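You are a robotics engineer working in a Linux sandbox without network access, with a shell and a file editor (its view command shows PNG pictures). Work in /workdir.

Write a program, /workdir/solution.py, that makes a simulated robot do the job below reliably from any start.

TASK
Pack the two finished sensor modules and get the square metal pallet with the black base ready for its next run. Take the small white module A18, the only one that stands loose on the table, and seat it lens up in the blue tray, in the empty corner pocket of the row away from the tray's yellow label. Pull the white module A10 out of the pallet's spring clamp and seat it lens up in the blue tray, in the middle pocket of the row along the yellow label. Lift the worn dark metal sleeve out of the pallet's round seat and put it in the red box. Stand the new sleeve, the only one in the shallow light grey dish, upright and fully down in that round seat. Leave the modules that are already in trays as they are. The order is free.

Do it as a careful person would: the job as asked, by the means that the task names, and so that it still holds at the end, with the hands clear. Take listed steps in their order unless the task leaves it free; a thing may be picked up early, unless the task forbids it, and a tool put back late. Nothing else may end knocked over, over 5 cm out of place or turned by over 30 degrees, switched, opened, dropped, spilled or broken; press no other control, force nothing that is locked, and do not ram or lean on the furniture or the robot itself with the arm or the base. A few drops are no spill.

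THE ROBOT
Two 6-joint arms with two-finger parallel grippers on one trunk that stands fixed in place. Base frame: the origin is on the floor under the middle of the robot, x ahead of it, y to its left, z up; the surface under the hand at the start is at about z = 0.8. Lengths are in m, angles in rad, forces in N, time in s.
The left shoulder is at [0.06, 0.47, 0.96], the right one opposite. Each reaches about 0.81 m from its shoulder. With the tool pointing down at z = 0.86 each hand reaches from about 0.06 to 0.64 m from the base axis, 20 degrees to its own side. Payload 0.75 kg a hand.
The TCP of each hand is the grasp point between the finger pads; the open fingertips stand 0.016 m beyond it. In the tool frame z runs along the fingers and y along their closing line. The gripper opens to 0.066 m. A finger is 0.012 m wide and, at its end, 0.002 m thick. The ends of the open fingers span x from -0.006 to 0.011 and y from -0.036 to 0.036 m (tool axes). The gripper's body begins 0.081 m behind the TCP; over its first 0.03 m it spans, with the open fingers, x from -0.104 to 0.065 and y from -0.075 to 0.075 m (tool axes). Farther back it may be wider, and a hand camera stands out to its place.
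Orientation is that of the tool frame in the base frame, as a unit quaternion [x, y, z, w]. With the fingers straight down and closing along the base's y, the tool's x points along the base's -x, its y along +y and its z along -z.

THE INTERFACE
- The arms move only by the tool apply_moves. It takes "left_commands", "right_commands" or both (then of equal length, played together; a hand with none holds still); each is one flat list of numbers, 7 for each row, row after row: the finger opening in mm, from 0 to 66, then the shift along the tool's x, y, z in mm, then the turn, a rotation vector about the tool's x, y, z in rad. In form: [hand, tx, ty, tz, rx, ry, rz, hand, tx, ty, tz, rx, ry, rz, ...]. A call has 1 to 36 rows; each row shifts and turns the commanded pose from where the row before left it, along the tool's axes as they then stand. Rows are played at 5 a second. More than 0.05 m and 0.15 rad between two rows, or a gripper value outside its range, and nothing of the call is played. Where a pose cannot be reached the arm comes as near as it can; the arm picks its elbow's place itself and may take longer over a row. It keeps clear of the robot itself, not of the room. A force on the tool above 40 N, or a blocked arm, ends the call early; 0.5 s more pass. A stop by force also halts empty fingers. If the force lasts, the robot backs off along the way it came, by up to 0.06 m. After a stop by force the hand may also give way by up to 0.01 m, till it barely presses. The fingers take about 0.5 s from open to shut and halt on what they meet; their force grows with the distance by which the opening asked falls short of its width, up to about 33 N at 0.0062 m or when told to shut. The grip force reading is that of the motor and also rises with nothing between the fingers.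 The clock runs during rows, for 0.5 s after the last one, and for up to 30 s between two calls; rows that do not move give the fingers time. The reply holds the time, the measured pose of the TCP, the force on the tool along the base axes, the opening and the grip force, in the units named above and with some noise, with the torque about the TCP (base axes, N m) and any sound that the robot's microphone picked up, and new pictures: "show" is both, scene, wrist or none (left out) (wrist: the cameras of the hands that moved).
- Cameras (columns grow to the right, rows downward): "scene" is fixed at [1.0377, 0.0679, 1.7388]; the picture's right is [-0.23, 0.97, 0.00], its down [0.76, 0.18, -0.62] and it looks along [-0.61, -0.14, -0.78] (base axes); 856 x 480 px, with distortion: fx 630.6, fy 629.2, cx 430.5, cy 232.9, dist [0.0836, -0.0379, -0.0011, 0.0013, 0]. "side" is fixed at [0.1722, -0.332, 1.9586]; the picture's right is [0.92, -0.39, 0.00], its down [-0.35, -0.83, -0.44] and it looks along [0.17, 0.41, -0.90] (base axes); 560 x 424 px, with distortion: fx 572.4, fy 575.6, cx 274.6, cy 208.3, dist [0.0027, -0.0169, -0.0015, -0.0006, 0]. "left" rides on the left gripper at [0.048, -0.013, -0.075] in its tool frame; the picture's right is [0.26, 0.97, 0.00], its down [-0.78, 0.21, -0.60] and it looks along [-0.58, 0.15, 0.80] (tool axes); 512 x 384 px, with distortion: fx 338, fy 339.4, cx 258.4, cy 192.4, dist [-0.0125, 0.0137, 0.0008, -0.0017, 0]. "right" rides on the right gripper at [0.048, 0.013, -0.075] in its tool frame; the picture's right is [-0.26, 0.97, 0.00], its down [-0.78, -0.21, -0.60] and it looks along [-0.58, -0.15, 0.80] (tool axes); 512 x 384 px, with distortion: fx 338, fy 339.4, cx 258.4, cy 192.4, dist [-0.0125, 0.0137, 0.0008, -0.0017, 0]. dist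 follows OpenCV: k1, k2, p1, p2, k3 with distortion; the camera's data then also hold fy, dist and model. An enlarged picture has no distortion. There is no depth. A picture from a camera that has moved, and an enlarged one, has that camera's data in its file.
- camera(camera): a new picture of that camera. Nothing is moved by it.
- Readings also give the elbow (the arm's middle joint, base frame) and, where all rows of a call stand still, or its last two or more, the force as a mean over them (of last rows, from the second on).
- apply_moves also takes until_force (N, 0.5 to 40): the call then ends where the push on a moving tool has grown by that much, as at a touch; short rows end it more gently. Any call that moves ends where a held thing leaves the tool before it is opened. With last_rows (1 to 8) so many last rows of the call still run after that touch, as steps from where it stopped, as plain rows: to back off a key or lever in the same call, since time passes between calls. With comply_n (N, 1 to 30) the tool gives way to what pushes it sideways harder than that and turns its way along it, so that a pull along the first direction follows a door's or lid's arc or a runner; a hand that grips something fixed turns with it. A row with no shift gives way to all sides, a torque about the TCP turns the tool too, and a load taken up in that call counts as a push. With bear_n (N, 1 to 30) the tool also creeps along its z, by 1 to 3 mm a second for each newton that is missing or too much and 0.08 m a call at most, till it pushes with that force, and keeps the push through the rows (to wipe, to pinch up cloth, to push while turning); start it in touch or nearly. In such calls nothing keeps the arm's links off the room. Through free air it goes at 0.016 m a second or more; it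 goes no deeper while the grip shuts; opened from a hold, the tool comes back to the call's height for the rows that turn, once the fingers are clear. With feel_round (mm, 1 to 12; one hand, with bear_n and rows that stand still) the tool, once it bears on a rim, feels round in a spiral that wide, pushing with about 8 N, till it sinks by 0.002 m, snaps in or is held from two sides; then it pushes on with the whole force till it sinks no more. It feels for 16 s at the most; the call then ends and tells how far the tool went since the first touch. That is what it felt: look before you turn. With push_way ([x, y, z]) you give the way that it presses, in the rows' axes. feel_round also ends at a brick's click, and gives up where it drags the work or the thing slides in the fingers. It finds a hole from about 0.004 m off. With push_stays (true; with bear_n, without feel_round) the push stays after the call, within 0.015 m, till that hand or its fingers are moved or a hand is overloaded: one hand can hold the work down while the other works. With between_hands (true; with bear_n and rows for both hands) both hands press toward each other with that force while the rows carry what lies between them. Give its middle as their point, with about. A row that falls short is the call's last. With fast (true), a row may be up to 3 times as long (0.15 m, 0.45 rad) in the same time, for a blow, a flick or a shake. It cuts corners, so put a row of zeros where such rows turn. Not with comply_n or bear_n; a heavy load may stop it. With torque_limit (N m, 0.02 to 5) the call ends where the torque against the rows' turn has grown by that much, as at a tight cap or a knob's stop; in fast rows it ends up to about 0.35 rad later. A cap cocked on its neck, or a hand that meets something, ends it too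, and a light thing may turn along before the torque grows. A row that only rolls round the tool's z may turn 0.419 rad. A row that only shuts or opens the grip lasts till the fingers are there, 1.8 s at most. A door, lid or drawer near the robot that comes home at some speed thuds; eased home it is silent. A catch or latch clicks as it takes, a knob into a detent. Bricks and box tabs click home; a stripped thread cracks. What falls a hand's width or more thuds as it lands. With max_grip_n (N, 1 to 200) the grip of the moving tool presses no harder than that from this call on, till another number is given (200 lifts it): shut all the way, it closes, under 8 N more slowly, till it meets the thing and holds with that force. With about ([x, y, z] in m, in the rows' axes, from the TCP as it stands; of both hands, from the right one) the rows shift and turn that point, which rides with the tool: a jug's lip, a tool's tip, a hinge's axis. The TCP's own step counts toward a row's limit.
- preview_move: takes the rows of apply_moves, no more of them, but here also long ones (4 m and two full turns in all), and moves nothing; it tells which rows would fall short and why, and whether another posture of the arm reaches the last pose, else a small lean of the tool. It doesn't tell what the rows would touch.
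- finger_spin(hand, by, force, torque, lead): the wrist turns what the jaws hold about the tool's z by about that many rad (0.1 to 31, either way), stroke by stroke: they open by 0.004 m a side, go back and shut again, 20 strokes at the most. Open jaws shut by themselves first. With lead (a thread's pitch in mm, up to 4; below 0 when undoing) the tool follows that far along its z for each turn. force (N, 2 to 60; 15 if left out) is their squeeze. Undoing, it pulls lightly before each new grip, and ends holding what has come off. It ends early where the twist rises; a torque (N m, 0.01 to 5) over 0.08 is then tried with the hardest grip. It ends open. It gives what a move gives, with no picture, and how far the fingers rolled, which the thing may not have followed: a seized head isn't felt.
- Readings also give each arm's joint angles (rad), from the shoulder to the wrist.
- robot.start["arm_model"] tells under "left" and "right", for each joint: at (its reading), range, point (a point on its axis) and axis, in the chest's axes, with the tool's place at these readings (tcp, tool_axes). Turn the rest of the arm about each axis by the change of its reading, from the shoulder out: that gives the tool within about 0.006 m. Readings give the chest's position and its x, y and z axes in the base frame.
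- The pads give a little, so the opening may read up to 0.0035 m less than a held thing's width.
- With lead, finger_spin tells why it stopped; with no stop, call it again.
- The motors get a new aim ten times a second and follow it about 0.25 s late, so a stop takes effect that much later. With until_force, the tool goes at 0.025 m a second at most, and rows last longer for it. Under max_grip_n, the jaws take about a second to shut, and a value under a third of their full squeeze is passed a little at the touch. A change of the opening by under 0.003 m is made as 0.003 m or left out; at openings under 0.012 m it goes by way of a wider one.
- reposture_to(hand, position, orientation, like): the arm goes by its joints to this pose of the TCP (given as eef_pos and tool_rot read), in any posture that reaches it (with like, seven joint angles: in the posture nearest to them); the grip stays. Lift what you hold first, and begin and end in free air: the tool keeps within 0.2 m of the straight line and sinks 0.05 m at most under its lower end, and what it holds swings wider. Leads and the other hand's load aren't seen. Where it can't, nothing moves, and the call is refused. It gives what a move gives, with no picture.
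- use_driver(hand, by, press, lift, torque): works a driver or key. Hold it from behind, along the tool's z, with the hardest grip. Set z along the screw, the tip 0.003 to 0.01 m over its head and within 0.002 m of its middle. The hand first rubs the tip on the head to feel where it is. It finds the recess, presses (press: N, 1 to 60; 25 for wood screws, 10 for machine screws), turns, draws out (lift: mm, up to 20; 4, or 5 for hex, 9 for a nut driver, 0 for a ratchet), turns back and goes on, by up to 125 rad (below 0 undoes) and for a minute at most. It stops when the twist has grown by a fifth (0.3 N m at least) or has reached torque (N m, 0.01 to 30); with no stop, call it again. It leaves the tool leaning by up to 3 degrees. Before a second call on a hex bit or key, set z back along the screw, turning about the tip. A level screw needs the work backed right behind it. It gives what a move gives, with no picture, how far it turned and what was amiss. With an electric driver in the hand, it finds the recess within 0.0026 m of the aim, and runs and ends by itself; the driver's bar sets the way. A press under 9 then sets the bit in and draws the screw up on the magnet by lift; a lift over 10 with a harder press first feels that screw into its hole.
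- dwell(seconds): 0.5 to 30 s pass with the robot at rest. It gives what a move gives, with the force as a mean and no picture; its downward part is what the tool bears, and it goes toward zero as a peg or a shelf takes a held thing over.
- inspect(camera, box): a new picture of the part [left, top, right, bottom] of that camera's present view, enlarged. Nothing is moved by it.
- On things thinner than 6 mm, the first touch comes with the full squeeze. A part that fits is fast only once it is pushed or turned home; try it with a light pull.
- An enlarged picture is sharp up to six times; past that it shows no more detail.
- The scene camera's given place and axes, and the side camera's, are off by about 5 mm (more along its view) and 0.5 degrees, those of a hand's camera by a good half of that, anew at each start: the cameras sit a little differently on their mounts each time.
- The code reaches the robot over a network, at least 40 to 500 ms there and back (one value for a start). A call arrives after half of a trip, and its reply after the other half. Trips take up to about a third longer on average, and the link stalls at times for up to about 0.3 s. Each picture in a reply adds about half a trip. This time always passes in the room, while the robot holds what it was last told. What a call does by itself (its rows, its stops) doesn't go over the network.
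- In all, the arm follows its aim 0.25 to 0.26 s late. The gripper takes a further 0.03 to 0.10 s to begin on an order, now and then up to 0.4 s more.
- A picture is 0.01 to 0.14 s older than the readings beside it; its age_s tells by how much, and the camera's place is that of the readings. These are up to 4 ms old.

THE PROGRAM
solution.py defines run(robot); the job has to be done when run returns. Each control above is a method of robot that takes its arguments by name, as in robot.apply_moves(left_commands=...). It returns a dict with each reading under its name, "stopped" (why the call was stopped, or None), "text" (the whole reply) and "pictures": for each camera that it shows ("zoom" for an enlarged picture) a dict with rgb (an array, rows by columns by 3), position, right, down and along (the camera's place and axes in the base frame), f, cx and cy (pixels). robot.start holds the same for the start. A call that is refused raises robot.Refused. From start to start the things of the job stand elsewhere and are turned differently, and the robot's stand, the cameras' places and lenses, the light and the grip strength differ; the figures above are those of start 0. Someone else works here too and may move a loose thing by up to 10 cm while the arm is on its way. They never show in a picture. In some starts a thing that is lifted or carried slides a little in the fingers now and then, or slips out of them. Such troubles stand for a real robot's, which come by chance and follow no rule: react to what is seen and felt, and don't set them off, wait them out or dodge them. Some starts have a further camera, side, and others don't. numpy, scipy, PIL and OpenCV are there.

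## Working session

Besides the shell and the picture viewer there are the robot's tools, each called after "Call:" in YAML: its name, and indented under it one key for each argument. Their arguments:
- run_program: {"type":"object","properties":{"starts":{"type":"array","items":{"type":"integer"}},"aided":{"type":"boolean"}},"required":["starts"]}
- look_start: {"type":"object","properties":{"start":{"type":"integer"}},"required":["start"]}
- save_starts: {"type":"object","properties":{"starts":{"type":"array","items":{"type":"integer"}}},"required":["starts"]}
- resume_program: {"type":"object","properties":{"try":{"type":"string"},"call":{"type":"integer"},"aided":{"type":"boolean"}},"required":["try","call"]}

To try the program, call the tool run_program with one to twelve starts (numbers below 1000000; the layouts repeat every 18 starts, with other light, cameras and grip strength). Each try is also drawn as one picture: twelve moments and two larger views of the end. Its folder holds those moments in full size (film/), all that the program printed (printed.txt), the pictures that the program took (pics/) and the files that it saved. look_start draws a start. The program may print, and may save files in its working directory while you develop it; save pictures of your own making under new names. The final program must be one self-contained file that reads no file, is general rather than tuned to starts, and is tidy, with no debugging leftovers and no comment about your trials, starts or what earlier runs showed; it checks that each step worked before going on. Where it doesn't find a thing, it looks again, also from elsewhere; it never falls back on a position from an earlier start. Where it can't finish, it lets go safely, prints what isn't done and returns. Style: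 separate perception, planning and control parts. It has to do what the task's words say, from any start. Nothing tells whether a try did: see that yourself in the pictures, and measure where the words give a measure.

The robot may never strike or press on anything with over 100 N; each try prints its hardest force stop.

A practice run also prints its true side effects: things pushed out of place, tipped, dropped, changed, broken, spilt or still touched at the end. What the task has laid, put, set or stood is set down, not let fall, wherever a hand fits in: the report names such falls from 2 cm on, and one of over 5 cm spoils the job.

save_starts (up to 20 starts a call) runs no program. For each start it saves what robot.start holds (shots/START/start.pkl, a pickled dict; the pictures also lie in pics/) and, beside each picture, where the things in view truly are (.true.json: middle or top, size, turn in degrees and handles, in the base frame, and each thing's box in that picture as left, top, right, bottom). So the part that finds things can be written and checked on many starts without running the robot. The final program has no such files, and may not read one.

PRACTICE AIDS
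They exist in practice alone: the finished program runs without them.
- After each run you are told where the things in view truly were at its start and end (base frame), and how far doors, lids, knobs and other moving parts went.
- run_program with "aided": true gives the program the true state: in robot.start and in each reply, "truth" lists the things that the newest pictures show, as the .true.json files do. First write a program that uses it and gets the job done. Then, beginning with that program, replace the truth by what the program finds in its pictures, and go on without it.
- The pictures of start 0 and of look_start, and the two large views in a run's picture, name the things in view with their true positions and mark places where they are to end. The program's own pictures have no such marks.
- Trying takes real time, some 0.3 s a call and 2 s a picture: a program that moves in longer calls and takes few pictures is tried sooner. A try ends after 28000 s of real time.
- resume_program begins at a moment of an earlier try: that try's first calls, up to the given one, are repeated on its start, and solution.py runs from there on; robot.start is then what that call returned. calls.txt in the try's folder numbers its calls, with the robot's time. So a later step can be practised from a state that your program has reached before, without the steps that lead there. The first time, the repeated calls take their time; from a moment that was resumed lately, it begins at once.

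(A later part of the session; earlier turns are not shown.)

```bash
cd /workdir && cat > dev/lg.sh <<'E'
#!/bin/sh
# dev/lg.sh RUN from to [pattern]
awk -v a=$2 -v b=$3 '/^\[/{n=substr($1,2)+0; if(n>=a&&n<=b)print}' /workdir/runs/$1*/log.txt | grep -E "${4:-.}" | sed -E 's/ +/ /g; s/\[ /[/g; s/ \]/]/g; s/-0\.( |\])/0\1/g; s/\.( |\])/\1/g' | cut -c1-230
E
chmod +x dev/lg.sh; dev/lg.sh 010_start12 17 101 'PLAN|PUT|STEER|dq|TEXT' | sed -E 's/ miss \[[^]]*\] mm/ mm/'; dev/lg.sh 010_start12 92 101 'obs|held|move'; dev/lg.sh 010_start7 12 22
```

```text
[17] PLAN worn left w 15 tilt 0 to box [390.9 353.8 803.3] yaw 19
[19] bend 1.45 dq [-523 668 -233 29 -404 -800] mm [3.3 1.2 -3.4]
[20] bend 1.49 dq [19 50 51 -6 -96 26] mm [0.4 -0.9 1.1]
[20] STEER 1 miss [0 -1.3 0.7]
[21] bend 1.54 dq [3 46 50 -2 -90 3] mm [-1 -0.3 0.1]
[21] STEER 1 miss [-0.8 0 -0.1]
[22] bend 1.56 dq [5 28 23 -7 -55 10] mm [-0.8 -0.2 0.9]
[23] bend 1.56 dq [4 1 2 -4 -4 9] mm [0.5 0.2 0.2]
[23] STEER 2 miss [0.3 0.1 0.1]
[25] bend 1.51 dq [0 -53 -48 0 101 -1] mm [-0.6 0 -2.5]
[25] PLAN worn left w 14 tilt 15 to box [391.5 352.2 803.3] yaw 34
[26] bend 1.59 dq [635 48 81 -74 127 68] mm [-0.5 1 -0.1]
[27] bend 1.64 dq [1 29 42 1 -90 -3] mm [1.2 -1.2 0.2]
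[27] STEER 1 miss [1.1 -1.2 0.3]
[28] bend 1.66 dq [0 11 23 2 -43 -2] mm [-0.2 -0.4 0.2]
[28] STEER 1 miss [0 -0.8 0.4]
[29] bend 1.67 dq [-1 0 9 4 -16 -6] mm [-0.5 -0.2 0.3]
[29] STEER 1 miss [-0.7 -0.3 0.2]
[31] bend 1.57 dq [9 -58 -100 7 158 -6] mm [-0.2 0 -2.3]
[31] PUT worn [-4.1 1.1 -0.2 -4 -11.9 0] play [-0.2 -13.1 -2.5 -0.1 -3.5 -1.8 1.9 15.8 5.4 1.6 2.3 2.3 -33.6 33.6] err [-0.8 0.7 0.3 -1.1 -2.5 -4.9] [-2.1 0.2 1.6]
[31] PLAN A10 left w 34 tilt 10 to tray [260.8 -75.8 804.9] yaw 90
[33] bend 1.36 dq [-668 -76 -208 -65 131 -590] mm [-0.7 -0.2 -0.6]
[34] bend 1.45 dq [-12 34 92 -3 -115 10] mm [0.6 0.2 0]
[34] STEER 1 miss [0.8 0.3 -0.4]
[35] bend 1.51 dq [-12 31 65 -7 -96 5] mm [0.7 -0.2 0.1]
[35] STEER 1 miss [0.8 -0.5 0.2]
[36] bend 1.54 dq [-6 19 37 -7 -58 9] mm [-0.8 -1 0.2]
[37] bend 1.54 dq [4 -2 3 -1 -1 -1] mm [-1.2 -1 -0.8]
[38] bend 1.54 dq [4 -1 0 0 2 4] mm [-0.7 -0.6 -0.3]
[39] bend 1.54 dq [3 -1 0 -2 1 3] mm [-0.5 -0.4 0]
[39] STEER 4 miss [-0.5 -0.4 0]
[41] bend 1.49 dq [0 -51 -51 6 100 -16] mm [0.1 0.1 0.2]
[41] PLAN A10 left w 33 tilt 13 to tray [261 -75.9 804.9] yaw 90
[43] bend 0.64 dq [-308 593 -852 371 102 2736] mm [0.3 0.6 -2.6]
[44] bend 0.70 dq [-9 9 63 12 -73 -24] mm [0.6 1.4 -0.9]
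[44] STEER 1 miss [0.6 1.1 -0.9]
[45] bend 0.71 dq [-2 9 14 3 -28 -7] mm [0.6 0.2 1.1]
[46] bend 0.71 dq [-1 2 -3 -1 0 -3] mm [0.3 -0.5 0.1]
[46] STEER 2 miss [0.3 -0.4 0.1]
[47] bend 0.72 dq [0 6 9 1 -14 -4] mm [0.8 -0.9 2.7]
[48] bend 0.72 dq [2 2 5 -8 -3 1] mm [0.8 -1.2 2.7]
[49] bend 0.72 dq [3 1 5 -10 -3 -4] mm [0.7 -1.1 2.4]
[49] STEER 3 miss [0.7 -1.2 2.5]
[51] bend 0.69 dq [-20 -69 -33 -5 104 5] mm [1.3 0.4 -1]
[51] PUT A10 [-0.8 -1.4 2.3 -6.1 -2.1 -0.9] play [0.2 -18.7 -0.3 -0.3 -5.7 -2.3 3.3 16.4 5.4 1.6 3.2 1.9 -40 27.3] err [-0.6 0.2 -0.5 -1.3 -2.6 -5.2] [-0.9 1.4 1.8]
[51] PLAN A18 right w 34 tilt 10 to tray [314.9 -130 805.2] yaw 90
[53] bend 1.68 dq [873 -1296 994 -257 321 -1425] mm [0.7 0.5 2.4]
[56] bend 0.86 dq [487 1173 -831 87 -454 2659] mm [-0.2 0.8 -4.6]
[57] bend 0.63 dq [-19 156 -207 -8 82 0] mm [-0.9 0.8 0.9]
[57] STEER 1 miss [-0.6 1.5 2.3]
[58] bend 0.65 dq [4 50 18 5 -61 0] mm [-1.2 -0.3 -3.3]
[59] bend 0.64 dq [0 -2 -13 -3 10 1] mm [-0.2 0.3 0.5]
[59] STEER 2 miss [-0.3 0.2 -0.6]
[60] bend 0.64 dq [5 25 10 -3 -39 2] mm [0.4 0.5 1.8]
[61] bend 0.64 dq [1 -2 10 -3 -9 3] mm [0.7 0.8 0.8]
[62] bend 0.64 dq [-1 -4 10 4 -4 0] mm [0.5 0.5 -1.1]
[63] bend 0.65 dq [0 -4 4 2 2 0] mm [0.4 0.7 -0.4]
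[63] STEER 4 miss [0.2 0.7 0.2]
[65] bend 0.58 dq [0 -32 -56 -3 87 12] mm [-0.7 -1.2 -10.5]
[65] PLAN A18 right w 33 tilt 12 to tray [316.9 -128.2 805] yaw -90
[68] bend 1.62 dq [132 -611 1031 -343 -424 -4244] mm [-0.1 0.5 1.3]
[69] bend 1.64 dq [1 46 25 -17 -81 30] mm [0 -0.5 0.9]
[69] STEER 1 miss [-0.3 -0.2 1.3]
[70] bend 1.65 dq [-1 22 10 -5 -33 7] mm [0.2 0.3 0.5]
[70] STEER 1 miss [0.1 0.2 0.5]
[71] bend 1.65 dq [-1 13 5 -2 -17 6] mm [0.5 0.4 0.8]
[71] STEER 1 miss [0.5 0.7 0.8]
[73] bend 1.63 dq [22 -106 -22 23 129 -17] mm [-0.9 -1.2 -4.9]
[73] PUT A18 [0 0.9 0.3 -0.4 -3.2 0.2] play [-0.3 -11.7 -3.2 0.8 -4.3 -0.4 1.2 18 5.4 0.9 2.3 2 -43.2 12] err [-0.6 0.3 -1.2 2.5 -0.1 1.1] [-2.6 -10 -2.3]
[73] PLAN new left w 15 tilt 0 to pallet [302.4 137.3 847] yaw -0
[75] bend 1.68 dq [-624 -762 45 274 786 1550] mm [-0.5 0.6 1.1]
[77] bend 1.00 dq [-171 1047 -674 29 -317 -436] mm [-1.2 -0.9 0.9]
[78] bend 1.02 dq [7 53 24 -7 -77 3] mm [0.5 -2.1 -0.5]
[78] STEER 1 miss [0.4 -2.1 -0.7]
[79] bend 1.06 dq [4 37 42 -3 -74 2] mm [-2.2 1.1 -2.3]
[80] bend 1.06 dq [1 0 -10 0 5 -96] mm [-0.3 -0.6 0.4]
[80] STEER 2 miss [-0.4 -0.6 0.6]
[81] bend 1.08 dq [1 26 19 1 -45 79] mm [-1.1 0.3 0.6]
[82] bend 1.08 dq [1 2 -1 -2 -6 -17] mm [-0.1 1.5 -1]
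[83] bend 1.08 dq [-2 -2 1 0 -3 -4] mm [1 0.1 1.2]
[84] bend 1.08 dq [-1 2 1 0 1 -59] mm [-1.5 0.2 -1]
[85] bend 1.08 dq [2 -1 -2 -1 -4 -14] mm [1.1 -0.2 0.8]
[85] STEER 5 miss [1.3 -0.4 1.1]
[87] bend 1.04 dq [0 -47 -39 0 86 0] mm [0.8 -0.6 -2.3]
[87] PLAN new left w 14 tilt 0 to pallet [302.6 137.2 847] yaw -15
[88] bend 1.47 dq [-327 -366 438 0 -60 4] mm [0.8 -0.9 -0.8]
[89] bend 1.51 dq [-2 28 40 -1 -62 0] mm [-0.4 0.1 -0.4]
[90] bend 1.67 dq [-35 -82 153 108 -245 -78] mm [-0.2 0.5 -0.3]
[91] bend 1.50 dq [20 91 -164 -71 258 27] mm [0.5 0.3 0.6]
[91] STEER 3 miss [0.3 0.1 0.7]
[92] bend 1.52 dq [-1 16 14 1 -30 -4] mm [-0.1 -0.8 0.6]
[93] bend 1.62 dq [-11 -59 108 40 -165 -32] mm [-0.4 0.4 0.9]
[94] bend 1.68 dq [-12 -24 56 47 -100 -23] mm [-0.9 -0.1 3.4]
[95] bend 1.72 dq [-11 -1 44 64 -103 -16] mm [-0.4 -1.5 6.8]
[96] bend 1.71 dq [22 -7 -8 -91 65 -36] mm [-0.5 0.1 -1.5]
[96] STEER 5 miss [-2.5 0.8 -1.1]
[97] bend 1.76 dq [-21 -8 45 78 -78 -54] mm [-0.3 0.2 5]
[98] bend 1.80 dq [-10 -1 37 57 -74 -31] mm [-1.3 0.7 5.8]
[99] bend 1.85 dq [-5 -4 51 64 -103 -49] mm [-0.1 0.2 6.4]
[99] STEER 3 miss [-6.4 4.6 6.6]
[101] bend 1.85 dq [-25 -134 0 -36 135 29] mm [-0.6 -0.1 -4]
[92] move l t=351 rows 8 open 13.5 F [2.3 -3.5 1.4]
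[92] held new sc 0.22 n 98 sh 0.84 inn [0.1 -0.1 -0.2 -0.1 0.1 0]
[92] held new sc 0.36 n 100 sh 0.85 inn [-3.9 1.3 2.6 3 6.2 0.5]
[92] obs le pallet sc 0.55 n 187 sh 0.27 inn [0 -0.2 -0.2 0 -0.1 0]
[93] move l t=354 rows 9 open 13.5 F [3.5 -4.7 -1.3]
[93] held new sc 0.16 n 100 sh 0.85 inn [0 0 0 0 0 0]
[93] held new sc 0.44 n 106 sh 0.90 inn [-3.6 0.8 2.5 1 4.4 1.4]
[93] obs le pallet sc 0.61 n 165 sh 0.26 inn [-0.1 0.2 0.2 0 0.1 0]
[94] move l t=358 rows 8 open 13.5 F [1.2 -4 1.9]
[94] held new sc 0.23 n 106 sh 0.90 inn [0.1 0 0 -0.2 -0.2 -0.1]
[94] held new sc 0.33 n 114 sh 0.96 inn [-6.4 1.8 5.4 0.5 4.6 2.4]
[94] obs le pallet sc 0.61 n 156 sh 0.24 inn [-0.3 0.1 0.4 0 0.1 -0.1]
[95] move l t=361 rows 8 open 13.4 F [-0.7 -0.5 5.3]
[95] held new sc 0.06 n 109 sh 0.93 inn [0.3 -0.2 0.3 0.4 1 0]
[95] held new sc 0.39 n 101 sh 0.86 inn [11.5 -2.6 -7.9 2.2 -4.4 -6.8]
[95] obs le pallet sc 0.63 n 145 sh 0.22 inn [-0.3 -0.1 0.2 0 0.1 0]
[96] move l t=364 rows 9 open 13.4 F [-0.3 -3 -1.7]
[96] held new sc 0.23 n 103 sh 0.87 inn [-1 0.2 0.2 0.4 1.9 0.6]
[96] held new sc 0.34 n 103 sh 0.87 inn [-2 0 0.7 -0.4 3.6 1]
[96] obs le pallet sc 0.60 n 183 sh 0.28 inn [0 -0.1 0 -0.1 0 0]
[97] move l t=367 rows 8 open 13.4 F [0 -2.1 12.7]
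[97] held new sc 0.25 n 103 sh 0.87 inn [0 0.1 0 0.3 0.1 0]
[97] held new sc 0.40 n 105 sh 0.88 inn [-2.6 0.3 1.5 0.3 3 1.3]
[97] obs le pallet sc 0.61 n 172 sh 0.26 inn [0 -0.1 0.2 0 0 -0.1]
[98] move l t=370 rows 7 open 13.4 F [-0.7 0.6 11.3]
[98] held new sc 0.30 n 104 sh 0.87 inn [-0.2 0.2 0.2 0.7 1 -0.2]
[98] held new sc 0.39 n 104 sh 0.88 inn [-2.5 0.6 1.4 1.4 3.5 1.1]
[98] obs le pallet sc 0.61 n 164 sh 0.26 inn [0 0.1 0 0.1 0 -0.1]
[99] move l t=373 rows 8 open 13.4 F [-1.6 4.3 9.6]
[99] held new sc -0.07 n 104 sh 0.87 inn [-0.1 0 0.3 0 0.2 -0.1]
[99] held new sc 0.32 n 108 sh 0.92 inn [-6.9 1.7 3.7 1.8 10.3 2.9]
[99] obs le pallet sc 0.58 n 150 sh 0.24 inn [-0.1 0.1 0.1 0 0.1 0]
[100] move l t=375 rows 2 open 22.4 F [0.6 1.3 5.2]
[101] move l t=378 rows 11 open 22.4 F [7.2 -11.8 -0.2]
[101] obs le pallet sc 0.57 n 262 sh 0.36 inn [0.2 -0.4 0 -0.1 -0.1 0]
[101] obs le new sc -0.06 n 117 sh 1.00 inn [0 0 0 0 0 0]
[12] search scene r20 [('0.48', 601, 27), ('0.14', 598, 21), ('0.05', 596, 26)]
[12] obs sc A18 sc 0.48 n 314 sh 1.00 inn [-0.1 1.2 -0.1 0 0 0]
[13] obs si pallet sc 0.59 n 700 sh 1.00 inn [-1.5 -4 -1.4 -0.2 0.2 -0.4]
[13] obs si box sc 0.33 n 241 sh 1.00 inn [-1.2 0.1 1.5 0 0.1 0]
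[13] obs si dish sc 0.05 n 198 sh 1.00 inn [0 0 0 0 0 0]
[13] obs si post sc 0.56 n 185 sh 1.00 inn [1.9 0.3 1.9 0 0 0.1]
[13] search side r104 [('0.28', 497, -74), ('0.17', 497, -74), ('0.15', 232, 40)]
[14] try si [496.6 -74.2] sc 0.21 n 700 sh 1.00
[15] try si [496.6 -74.1] sc 0.17 n 700 sh 1.00
[16] cal left 0.73 [2.3 -0.5 -2.5 0 0.1 0]
[16] obs le pallet sc 0.46 n 700 sh 1.00 inn [2.6 19.5 -12.7 0.7 1.5 1.2]
[16] obs le box sc 0.71 n 268 sh 1.00 inn [4.8 1.8 4.4 -0.6 0 0.5]
[16] obs le dish sc 0.05 n 264 sh 1.00 inn [0.1 -0.3 0.4 -0.1 0 0]
[16] obs le post sc 0.54 n 294 sh 0.64 inn [-0.2 -0.3 1.9 -0.2 0 -0.1]
[16] search left r104 [('0.52', 496, -73), ('0.34', 495, -71), ('0.02', 315, 482)]
[17] try le [496 -72.7] sc 0.54 n 700 sh 0.93
[17] obs le tray sc 0.54 n 700 sh 0.93 inn [-0.7 -1 -1.6 0.2 0.1 -0.1]
[18] obs le tray sc 0.54 n 700 sh 0.93 inn [0.3 -0.5 -0.5 0 0 0]
[19] cal right 0.79 [2.1 -0.6 -4.5 0 0 0.1]
[19] obs ri pallet sc 0.39 n 518 sh 0.68 inn [-14.7 -13.9 -26.1 -3.4 -1.2 2.8]
[19] obs ri tray sc 0.58 n 265 sh 1.00 inn [3.1 5.6 -3.3 -0.3 -0.5 -0.1]
[19] obs ri dish sc 0.01 n 264 sh 1.00 inn [0 0 0 0 0 0]
[19] obs ri post sc 0.55 n 378 sh 0.76 inn [0.6 0.1 1.4 0.1 0 0.3]
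[19] SURVEY {'pallet': (485, 129, 0), 'box': (380, 404, 142), 'dish': (681, 184, 94), 'post': (597, -155, 0), 'new': (682, 184, 0), 'A18': (604, 32, -109), 'tray': (494, -71, 0), (1, 1): (521, -17, -90), 'A10': (456, 125, -90), 'w
[19] PLAN worn left w 15 tilt -5 to box [380.1 404.4 803.2] yaw 22
[20] move l t=89 rows 2 open 27.9 F [-1.1 -2.3 -0.2]
[21] move l t=95 rows 28 open 27.9 F [1.5 -1.2 0.6]
[21] bend 0.71 dq [-204 1134 -966 27 -218 -582] miss [-0.2 -22.9 31.9 -1.6 -17.9 -4.3] mm [2.4 -1.2 -2.8]
[21] obs le pallet sc 0.60 n 271 sh 0.39 inn [1.3 -0.6 2.8 -0.1 -0.4 -0.2]
[21] obs le tray sc 0.37 n 131 sh 0.15 inn [0.4 0.2 -0.4 0.1 0.1 0.1]
[21] obs le dish sc 0.58 n 70 sh 0.27 inn [-0.1 0.5 -1.1 0.2 0.1 0]
[21] obs le worn sc 0.76 n 62 sh 0.78 inn [0 -0.2 -0.2 0 0 0]
[22] move l t=99 rows 9 open 27.9 F [-15.5 12.4 -4.4]
[22] bend 0.78 dq [-1 1 98 0 -112 -4] miss [-0.8 2.5 -3 0.4 0.5 -0.7] mm [-0.2 0.6 0.5]
[22] obs le pallet sc 0.61 n 268 sh 0.41 inn [0 0 0.5 0.1 0.1 0]
[22] obs le worn sc 0.15 n 98 sh 0.84 inn [0 0 0 0 0 0]
[22] Traceback (most recent call last):
[22] cpu 70
```

```bash
cd /workdir; ls; wc -l src/*.py dev/*; cat build.sh
```

```text
build.sh
dev
pics
runs
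shots
solution.py
src
start0
tab.py
v
   131 src/p1_geometry.py
    92 src/p2_shape.py
   194 src/p3a_models.py
    66 src/p3b_kinematics.py
   375 src/p4_perception.py
   221 src/p5_world.py
   279 src/p6_planning.py
   225 src/p7_control.py
   152 src/p8_job.py
    10 dev/an1.py
    53 dev/ba.py
    81 dev/base.py
     7 dev/crop.py
     7 dev/dump.py
    25 dev/e1.py
    23 dev/e2.py
    23 dev/e3.py
    21 dev/e4.py
    14 dev/e5.py
   158 dev/hooks.py
    18 dev/kin0.py
     3 dev/lg.sh
    35 dev/lib.py
    28 dev/m1.py
    39 dev/m2.py
     9 dev/m3.py
    86 dev/m4.py
    34 dev/m5.py
    35 dev/m6.py
    28 dev/m7.py
     8 dev/module.pkl
    14 dev/mont.py
    40 dev/pl1.py
    15 dev/pl2.py
    16 dev/plot.py
    18 dev/reach.py
    20 dev/replay.py
    18 dev/s1.py
    24 dev/s2.py
    20 dev/s3.py
    28 dev/t1.py
    19 dev/t2.py
    22 dev/t3.py
    13 dev/t4.py
     3 dev/tray.pkl
    20 dev/x1.py
     9 dev/x1a.py
    16 dev/x1b.py
    17 dev/x1c.py
    17 dev/x1d.py
  2829 total
#!/bin/sh
# ./build.sh -> final solution.py ; ./build.sh dev -> with logging hooks
cd /workdir
if [ "$1" = dev ]; then cat src/p*.py dev/hooks.py > solution.py; else cat src/p*.py > solution.py; fi
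python3 -c "import ast;ast.parse(open('solution.py').read())"
```

```bash
cd /workdir; cat src/p1_geometry.py src/p2_shape.py src/p3a_models.py
```

```text
"""Packs two sensor modules into the blue tray and changes the sleeve of the pallet.

Parts: geometry, shapes of the things, perception, planning, control, the job.
Poses are 4x4 matrices. The shapes are written in millimetres, all else in metres.
"""
import itertools
import math

import cv2
import numpy as np
from scipy.spatial import ConvexHull
from scipy.spatial.transform import Rotation

MM = 0.001
DEG = math.pi / 180
TABLE = 0.8
EX, EY, EZ = np.eye(3)


# ======================================================================== geometry

def unit(v):
    v = np.asarray(v, float)
    return v / (np.linalg.norm(v, axis=-1, keepdims=True) + 1e-12)


def rot(vector):
    return cv2.Rodrigues(np.asarray(vector, float))[0]


def rotvec(matrix):
    return Rotation.from_matrix(matrix).as_rotvec()


def pose(position=(0, 0, 0), rotation=np.eye(3)):
    T = np.eye(4)
    T[:3, :3], T[:3, 3] = rotation, position
    return T


def standing(x, y, yaw=0.0, z=TABLE):
    return pose((x, y, z), rot(yaw * EZ))


def inverse(T):
    return pose(-T[:3, :3].T @ T[:3, 3], T[:3, :3].T)


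def apply(T, points):
    return np.asarray(points, float) @ T[:3, :3].T + T[:3, 3]


def shifted(T, shift):
    return pose(shift) @ T


def twist(step):
    """The small motion (shift, turn) as a pose."""
    return pose(step[:3], rot(step[3:]))


def difference(A, B):
    """The motion (shift, turn), in the axes of A, that leads from A to B."""
    D = inverse(A) @ B
    return np.concatenate([D[:3, 3], rotvec(D[:3, :3])])


def adjoint(T):
    """Carries a small motion from the frame T into the frame that T is given in."""
    R = T[:3, :3]
    A = np.zeros((6, 6))
    A[:3, :3] = A[3:, 3:] = R
    A[:3, 3:] = np.cross(T[:3, 3], R.T).T
    return A


def spread(shift, turn):
    """Covariance of a small motion with these standard deviations."""
    return np.diag(np.concatenate([np.broadcast_to(shift, 3), np.broadcast_to(turn, 3)]) ** 2)


def yaw_of(T):
    return math.atan2(T[1, 0], T[0, 0])


def angle_between(a, b):
    return math.acos(float(np.clip(unit(a) @ unit(b), -1, 1)))


def wrap(angle):
    return (angle + math.pi) % (2 * math.pi) - math.pi


class Solid:
    """A convex body, kept as its corners and as the planes n.x + d <= 0."""

    def __init__(self, corners, planes=None):
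        self.corners = np.asarray(corners, float)
        if planes is None:
            planes = ConvexHull(self.corners).equations
            planes = planes[np.unique(planes.round(5) + 0.0, axis=0, return_index=True)[1]]
        self.planes = planes

    @staticmethod
    def box(xs, ys, zs):
        return Solid(np.array(list(itertools.product(xs, ys, zs))) * MM)

    @staticmethod
    def round(x, y, radius, zs, top_radius=None):
        angles = np.arange(16) * math.pi / 8
        rings = zip(zs, (radius, top_radius or radius))
        return Solid(np.array([(x + r * math.cos(a), y + r * math.sin(a), z)
                               for z, r in rings for a in angles]) * MM)

    def moved(self, T):
        normals = self.planes[:, :3] @ T[:3, :3].T
        return Solid(apply(T, self.corners), np.c_[normals, self.planes[:, 3] - normals @ T[:3, 3]])

    def distance(self, points):
        """Distance of points from the body (a lower bound near its edges; below 0 inside)."""
        return (points @ self.planes[:, :3].T + self.planes[:, 3]).max(axis=-1)

    def hides(self, eye, points, grown):
        """Which lines of sight from the eye to the points pass through the body."""
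        at_eye = self.planes[:, :3] @ eye + self.planes[:, 3] - grown
        at_points = points @ self.planes[:, :3].T + self.planes[:, 3] - grown
        slope = at_points - at_eye
        crossing = -at_eye / np.where(np.abs(slope) < 1e-12, 1e-12, slope)
        enters = np.where(slope < 0, crossing, 0).max(axis=1)
        leaves = np.where(slope >= 0, crossing, 1).min(axis=1)
        return np.maximum(enters, 0) < np.minimum(leaves, 1)


# ======================================================================== shapes

# How the colour (log RGB) inside an edge differs from the colour outside; zeros if not known.
ANY = np.zeros(3)
BRIGHT = unit([1, 1, 1])
DARK = -BRIGHT
GREEN = unit([-0.8, 0.7, -0.1])
DEEP_GREEN = unit([-1, -0.4, -0.7])
BLUE = unit([-1, -0.2, 0.7])
YELLOW = unit([1, 0.5, -0.8])
RED = unit([0.5, -0.8, -0.8])
# Some edges only show where their outward side faces the eye, others only where it faces away.
NEAR, FAR = 1, -1


class Shape:
    """What a thing looks like: points along its edges, and the bodies that can hide them.

    Each edge keeps the `detail` in force when it was added: how wide the feature is that it bounds.
    """

    def __init__(self, spacing):
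        self.spacing = spacing
        self.detail = 100
        self.rows = np.zeros((0, 14))
        self.solids = []
        self.barrels = []

    @staticmethod
    def _rows(points, along, outward, tone, only=0, detail=100):
        parts = np.broadcast_arrays(points * MM, unit(along), unit(outward), tone)
        return np.c_[np.hstack(parts), np.tile((only, detail * MM), (len(points), 1))]

    def _add(self, *edge):
        self.rows = np.vstack([self.rows, self._rows(*edge, self.detail)])

    def _count(self, length):
        return max(2, round(length / self.spacing))

    def line(self, a, b, outward=EZ, tone=ANY, trim=0.5, only=0):
        a, b = np.array(a, float), np.array(b, float)
        length = np.linalg.norm(b - a)
        count = self._count(length - 2 * trim)
        steps = trim + (np.arange(count) + 0.5) / count * (length - 2 * trim)
        self._add(a + steps[:, None] * unit(b - a), b - a, outward, tone, only)

    def rectangle(self, xs, ys, z, tone=ANY, trim=0.5, below=False, sides="xXyY", only=0):
        """The outline of a level face; with below, the lower edges of four upright faces."""
        (x0, x1), (y0, y1) = xs, ys
        edges = {"x": ((x0, y0, z), (x0, y1, z), -EX), "X": ((x1, y0, z), (x1, y1, z), EX),
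                 "y": ((x0, y0, z), (x1, y0, z), -EY), "Y": ((x0, y1, z), (x1, y1, z), EY)}
        for a, b, outward in (edges[side] for side in sides):
            self.line(a, b, -EZ if below else outward, tone, trim, only)

    def circle(self, x, y, z, radius, tone=ANY, only=0):
        count = max(8, self._count(2 * math.pi * radius))
        angles = np.arange(count) * 2 * math.pi / count
        radial = np.c_[np.cos(angles), np.sin(angles), np.zeros(count)]
        self._add((x, y, z) + radius * radial, np.cross(EZ, radial), radial, tone, only)

    def block(self, xs, ys, zs, top=ANY, foot=ANY, upright=True, trim=0.5):
        self.solids.append(Solid.box(xs, ys, zs))
        if top is not None:
            self.rectangle(xs, ys, zs[1], top, trim)
        if foot is not None:
            self.rectangle(xs, ys, zs[0], foot, trim, below=True)
        if upright:
            for x, y in itertools.product(xs, ys):
                self.line((x, y, zs[0]), (x, y, zs[1]), EX, ANY, trim)

    def barrel(self, x, y, radius, zs, tone=ANY):
        """An upright cylinder, whose outline depends on where it is seen from."""
        self.solids.append(Solid.round(x, y, radius, zs))
        self.barrels.append((np.array([x, y, 0.0]) * MM, radius * MM, zs, tone))

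    def edges_from(self, eye):
        """Rows of (point, direction, outward, tone, near or far, detail) as seen from the eye."""
        rows = [self.rows]
        for centre, radius, (z0, z1), tone in self.barrels:
            toward = (eye - centre) * (1, 1, 0)
            cosine = radius / max(np.linalg.norm(toward), 1e-6)
            if cosine > 0.7:
                continue
            count = self._count(z1 - z0)
            heights = z0 + (np.arange(count) + 0.5) / count * (z1 - z0)
            for sine in (math.sqrt(1 - cosine ** 2), -math.sqrt(1 - cosine ** 2)):
                outward = cosine * unit(toward) + sine * np.cross(EZ, unit(toward))
                points = (centre + radius * outward) / MM + heights[:, None] * EZ
                rows.append(self._rows(points, EZ, outward, tone))
        return np.vstack(rows)


LENS = 3.56


class Kind:
    """A sort of thing: its look, its bulk and the turn after which it looks about the same."""

    def __init__(self, shape, hull, period=2 * math.pi):
        self.shape, self.hull, self.period = shape, hull, period
        self.sought = self
        corners = np.vstack([solid.corners for solid in hull])
        self.corners = corners
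        self.middle = (corners.min(axis=0) + corners.max(axis=0)) / 2
        self.radius = np.linalg.norm(corners[:, :2], axis=1).max()


def module_kind():
    """The origin is in the middle of the foot, and x points to the end with the lens."""
    s, lens = Shape(1.0), LENS
    s.solids += [Solid.box((-17, 17), (-11, 11), (0, 3.4)), Solid.box((-15.8, 15.8), (-9.6, 9.6), (3.4, 10.5)),
                 Solid.round(lens, 0, 8.2, (11, 14.5), 7.4), Solid.box((7.5, 13.5), (0.5, 5), (13, 25))]
    s.rectangle((-17, 17), (-10.8, 10.8), 0.25, GREEN, below=True, sides="xXY")
    s.rectangle((-16.3, 16.3), (-10.9, 10.9), 3.4, -DEEP_GREEN, trim=2, below=True)
    s.rectangle((-16.45, 16.45), (-10.2, 10.2), 11.0, BRIGHT, trim=2, only=FAR)
    s.rectangle((-16.15, 16.15), (-9.9, 9.9), 10.9, BRIGHT, trim=2, only=NEAR)
    s.rectangle((-15.33, -5.51), (-9.05, -0.59), 12.13, DEEP_GREEN)
    s.rectangle((-14.07, -9.82), (-7.33, -3.18), 12.96, -GREEN)
    s.rectangle((12.5, 16.27), (-1.16, 7.08), 12.67, DARK, sides="XyY")
    s.circle(lens, 0, 12.44, 7.86, DARK, NEAR)
    s.circle(lens, 0, 15.49, 7.86, DARK, FAR)
    s.circle(lens, 0, 16.93, 7.38, DARK, NEAR)
    s.barrel(lens, 0, 4.82, (19, 26), DARK)
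    s.circle(lens, 0, 25.79, 5.11, ANY, FAR)
    s.circle(lens, 0, 27, 3.83, DARK)
    return Kind(s, [Solid.box((-17, 17), (-11, 11), (0, 12)), Solid.round(lens, 0, 8, (12, 27), 5.5)])


def sleeve_kind(rim, bore):
    s = Shape(1.0)
    s.barrel(0, 0, 7.3, (1.5, 21.5), DARK)
    s.circle(0, 0, 0.2, 7.3, DARK, NEAR)
    s.circle(0, 0, 23.2, rim, DARK, FAR)
    s.circle(0, 0, 23.0, bore, DARK)
    return Kind(s, [Solid.round(0, 0, 7.4, (0, 23.2))], period=0)


def tray_kind():
    """The yellow label lies on the side of -x."""
    s = Shape(2.5)
    s.solids.append(Solid.box((-59.5, 59.5), (-84.5, 84.5), (0, 4)))
    s.rectangle((-59.8, 59.8), (-81, 81), 4.44, BLUE, sides="xX", only=FAR)
    s.rectangle((-59.8, 59.8), (-84.9, 84.9), 1.5, BLUE, below=True)
    s.rectangle((-57, -48.8), (-23.1, 23.1), 5.75, YELLOW)
    hull = [Solid.box((-60, 60), (-85, 85), (0, 5)), Solid.box((-42, 42), (-75, 75), (5, 9))]
    for sign in (1, -1):
        hull.append(Solid.box((-59.8, 59.8), (sign * 82.1, sign * 84.9), (5, 14)))
        s.solids.append(hull[-1])
        s.line((-59.8, sign * 84.9, 14), (59.8, sign * 84.9, 14), sign * EY, BLUE, 2, FAR)
    s.detail = 2.3
    for sign in (1, -1):
        s.line((-59.8, sign * 82.1, 14), (59.8, sign * 82.1, 14), -sign * EY, BRIGHT, 2, NEAR)
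    for x, y, sign in itertools.product((-27, 27), (-54, 0, 54), (1, -1)):
        for xs, ys, long_sides in ((sorted((x + sign * 12.73, x + sign * 14.9)), (y - 11.7, y + 11.7), "xX"),
                                   ((x - 8.5, x + 8.5), sorted((y + sign * 18.52, y + sign * 21.03)), "yY")):
            s.solids.append(Solid.box(xs, ys, (5, 8)))
            s.rectangle(xs, ys, 9.0, BRIGHT, only=FAR)
            s.rectangle(xs, ys, 8.8, BRIGHT, only=NEAR)
            s.rectangle(xs, ys, 4.9, DARK, below=True, sides=long_sides)
    return Kind(s, hull)


def pallet_kind():
    """The spring clamp lies on the side of -x."""
    s = Shape(2.5)
    s.solids += [Solid.box((-80, 80), (-80, 80), (18, 44)), Solid.box((-79, 77), (-78, 78), (44, 47)),
                 Solid.box((-50, -19), (-43, 38), (47, 58)), Solid.round(21, 12, 11.2, (47, 47.5))]
    s.rectangle((-79.6, 77.3), (-78.1, 78.1), 47)
    for x, y, z, radius in ((59.8, 58.1, 47, 5.44), (12.8, -60.1, 47, 5.44), (32.5, -60.1, 47, 2.3),
                            (-36.2, -55.1, 69, 4), (-36.2, 53.2, 62, 4), (21, 12, 51.2, 8.6)):
        s.circle(x, y, z, radius, DARK)
    s.circle(21, 12, 51.2, 11.45)
    s.circle(21, 12, 47, 11.45, ANY, NEAR)
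    first = len(s.solids)
    s.block((-13.3, 31.7), (-52.9, -44), (48, 54.3), foot=None, upright=False)
    s.block((-54.1, -16.4), (-64.9, -43.6), (47, 69))
    s.block((-18.7, -11.3), (-43.6, 38.2), (47, 68.1))
    s.block((-54.1, -50.8), (-43.6, 38.2), (47, 68.1), upright=False)
    s.block((-54.1, -20.4), (38.2, 76.1), (47, 62))
    s.block((-16.1, 11.5), (52.3, 74.1), (47, 65.5), top=None, foot=BRIGHT, upright=False, trim=2)
    s.rectangle((-16.1, -5), (52.3, 74.1), 65.5, BRIGHT, 2)
    s.rectangle((0.4, 11.5), (52.3, 74.1), 65.5, BRIGHT, 2)
    return Kind(s, [Solid.box((-80, 80), (-80, 80), (0, 47)), Solid.box((-54, -12), (-44, 38), (47, 62.3)),
                    Solid.box((-54, -46), (44, 76), (47, 72)), Solid.round(21, 12, 11.5, (47, 51.2))] + s.solids[first:])


def tub_kind(x, y, height, wall, floor, tone):
    s = Shape(2.5)
    for sign in (1, -1):
        s.solids += [Solid.box((sign * (x - 2), sign * (x - 0.7)), (0.7 - y, y - 0.7), (0, height - 1)),
                     Solid.box((0.7 - x, x - 0.7), (sign * (y - 2), sign * (y - 0.7)), (0, height - 1))]
    s.rectangle((-x, x), (-y, y), height, tone, 6, only=FAR)
    s.rectangle((wall - x, x - wall), (wall - y, y - wall), height + 0.2, DARK, 4)
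    if tone is BRIGHT:
        s.rectangle((-x, x), (-y, y), height + 0.5, tone, 6, only=NEAR)
    else:
        s.rectangle((-x, x), (-y, y), 0.4, tone, 6, below=True)
    hull = [Solid.box((-x, x), (-y, y), (0, floor))]
    for sign in (1, -1):
        hull += [Solid.box((sign * (x - 3), sign * x), (-y, y), (0, height)),
                 Solid.box((-x, x), (sign * (y - 3), sign * y), (0, height))]
    return Kind(s, hull, period=math.pi)


def post_foot(height):
    s = Shape(4)
    s.solids.append(Solid.box((-19, 19), (-19, 19), (0, 620)))
    for face in (EX, -EX, EY, -EY):
        side = np.cross(EZ, face)
        s.line(20 * (face + side) + 8 * EZ, 20 * (face + side) + height * EZ)
        for sign in (1, -1):
            foot = 20 * face + sign * 4.2 * side
            s.line(foot + 10 * EZ, foot + height * EZ, sign * side, DARK)
    s.spacing = 1.5
    s.rectangle((-20.4, 20.4), (-50.8, 50.8), 4, BRIGHT, sides="yY")
    for sign in (1, -1):
        s.rectangle((-20.4, 20.4), sorted((sign * 20, sign * 50.8)), 4, BRIGHT, sides="xX")
    return s


def post_kind():
    """The tall post on the bench, with its terminal box on the side of +x."""
    s = post_foot(160)
    s.spacing = 4
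    s.block((20.3, 121.9), (-26.4, 16.8), (205, 325), trim=6)
    kind = Kind(s, [Solid.box((-20, 20), (-20, 20), (0, 640)), Solid.box((20, 125), (-50, 20), (185, 345)),
                    Solid.box((20, 80), (-55, 10), (0, 640)), Solid.box((-20, 20), (-50, 50), (0, 4)),
                    Solid.box((-10, 4), (-43, 43), (0, 11))])
    kind.sought = Kind(post_foot(40), [Solid.box((-20, 20), (-50, 50), (0, 20))], math.pi)
    return kind


MODULE, TRAY, PALLET, POST = module_kind(), tray_kind(), pallet_kind(), post_kind()
NEW_SLEEVE, WORN_SLEEVE = sleeve_kind(7.3, 5.5), sleeve_kind(6.7, 6.05)
DISH, BOX = tub_kind(55, 40, 16, 2.7, 4, BRIGHT), tub_kind(40, 55.5, 33.7, 2, 3, RED)

# Places on the things, each in the frame of its thing.
POCKETS = {(row, place): standing(row * 27 * MM, place * 54 * MM, -90 * DEG, 5 * MM)
           for row in (-1, 1) for place in (-1, 0, 1)}
CLAMP = standing(-29.9 * MM, -3.9 * MM, -90 * DEG, 58.8 * MM)
SEAT, PALLET_TOP = standing(21 * MM, 12 * MM, 0, 47 * MM), standing(55 * MM, -28 * MM, 0, 47 * MM)
DISH_FLOOR, BOX_FLOOR = standing(0, 0, 0, 4.2 * MM), standing(0, 0, 0, 3 * MM)

# The gripper, in the tool's frame. TIP lies between the fingertips.
TIP = np.array([2.5, 0, 15.5]) * MM


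def finger_solids(opening):
    solids = []
    for sign in (1, -1):
        tip = [(x, y, 15.5) for x in (-2.4, 7.5) for y in (0, 1.8)]
        knee = [(x, y, -41) for x in (-22, 19) for y in (5.5, 26)]
        root = list(itertools.product((-27, 30), (4, 26), (-44, -82)))
        for corners in (tip + knee, knee + root):
            solids.append(Solid((np.array(corners) * MM + opening / 2 * EY) * (1, sign, 1)))
    return solids


def finger_shape(opening):
    """The outlines of the fingers as the hand's camera sees them."""
    s = Shape(1.2)
    for sign in (1, -1):
        inner, outer, back, edge, shoulder = (
            (np.array(point) + (opening / MM / 2 - 0.08) * EY) * (1, sign, 1)
            for point in ((-2.18, 0, 15.16), (7.31, 0, 15.16), (-12.9, 3.02, -14), (7.31, 3.04, 15.16),
                          (13.18, 15.82, -14)))
        s.line(inner, outer, -sign * EY, DARK, 1)
        s.line(inner, back, (-1, -sign, 0), DARK, 1)
        s.line(edge, shoulder, (1, sign, 1), DARK, 1)
    return s


def palm_solids(side):
    """The rail, the wrist, the block on its bracket and the small camera."""
    camera_y = -13 if side == "left" else 13
    rail = [(x, y, z) for z in (-81, -103) for sign in (1, -1)
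            for x, y in ((-24, sign * 75), (22, sign * 75), (-34, sign * 20), (28, sign * 20))]
    block = [(x, y, z) for y in (-23, 23) for x, z in ((-104, -96), (-64, -113), (-74, -141), (-115, -123))]
    return [Solid(np.array(rail) * MM), Solid(np.array(block) * MM),
            Solid.box((-70, 24), (-20, 20), (-115, -138)), Solid.round(0, 0, 34, (-103, -215)),
            Solid.box((42, 63), (camera_y - 10, camera_y + 10), (-74, -94))]


PLATFORM = Solid.box((-200, 172), (-610, 610), (780, 836))
```

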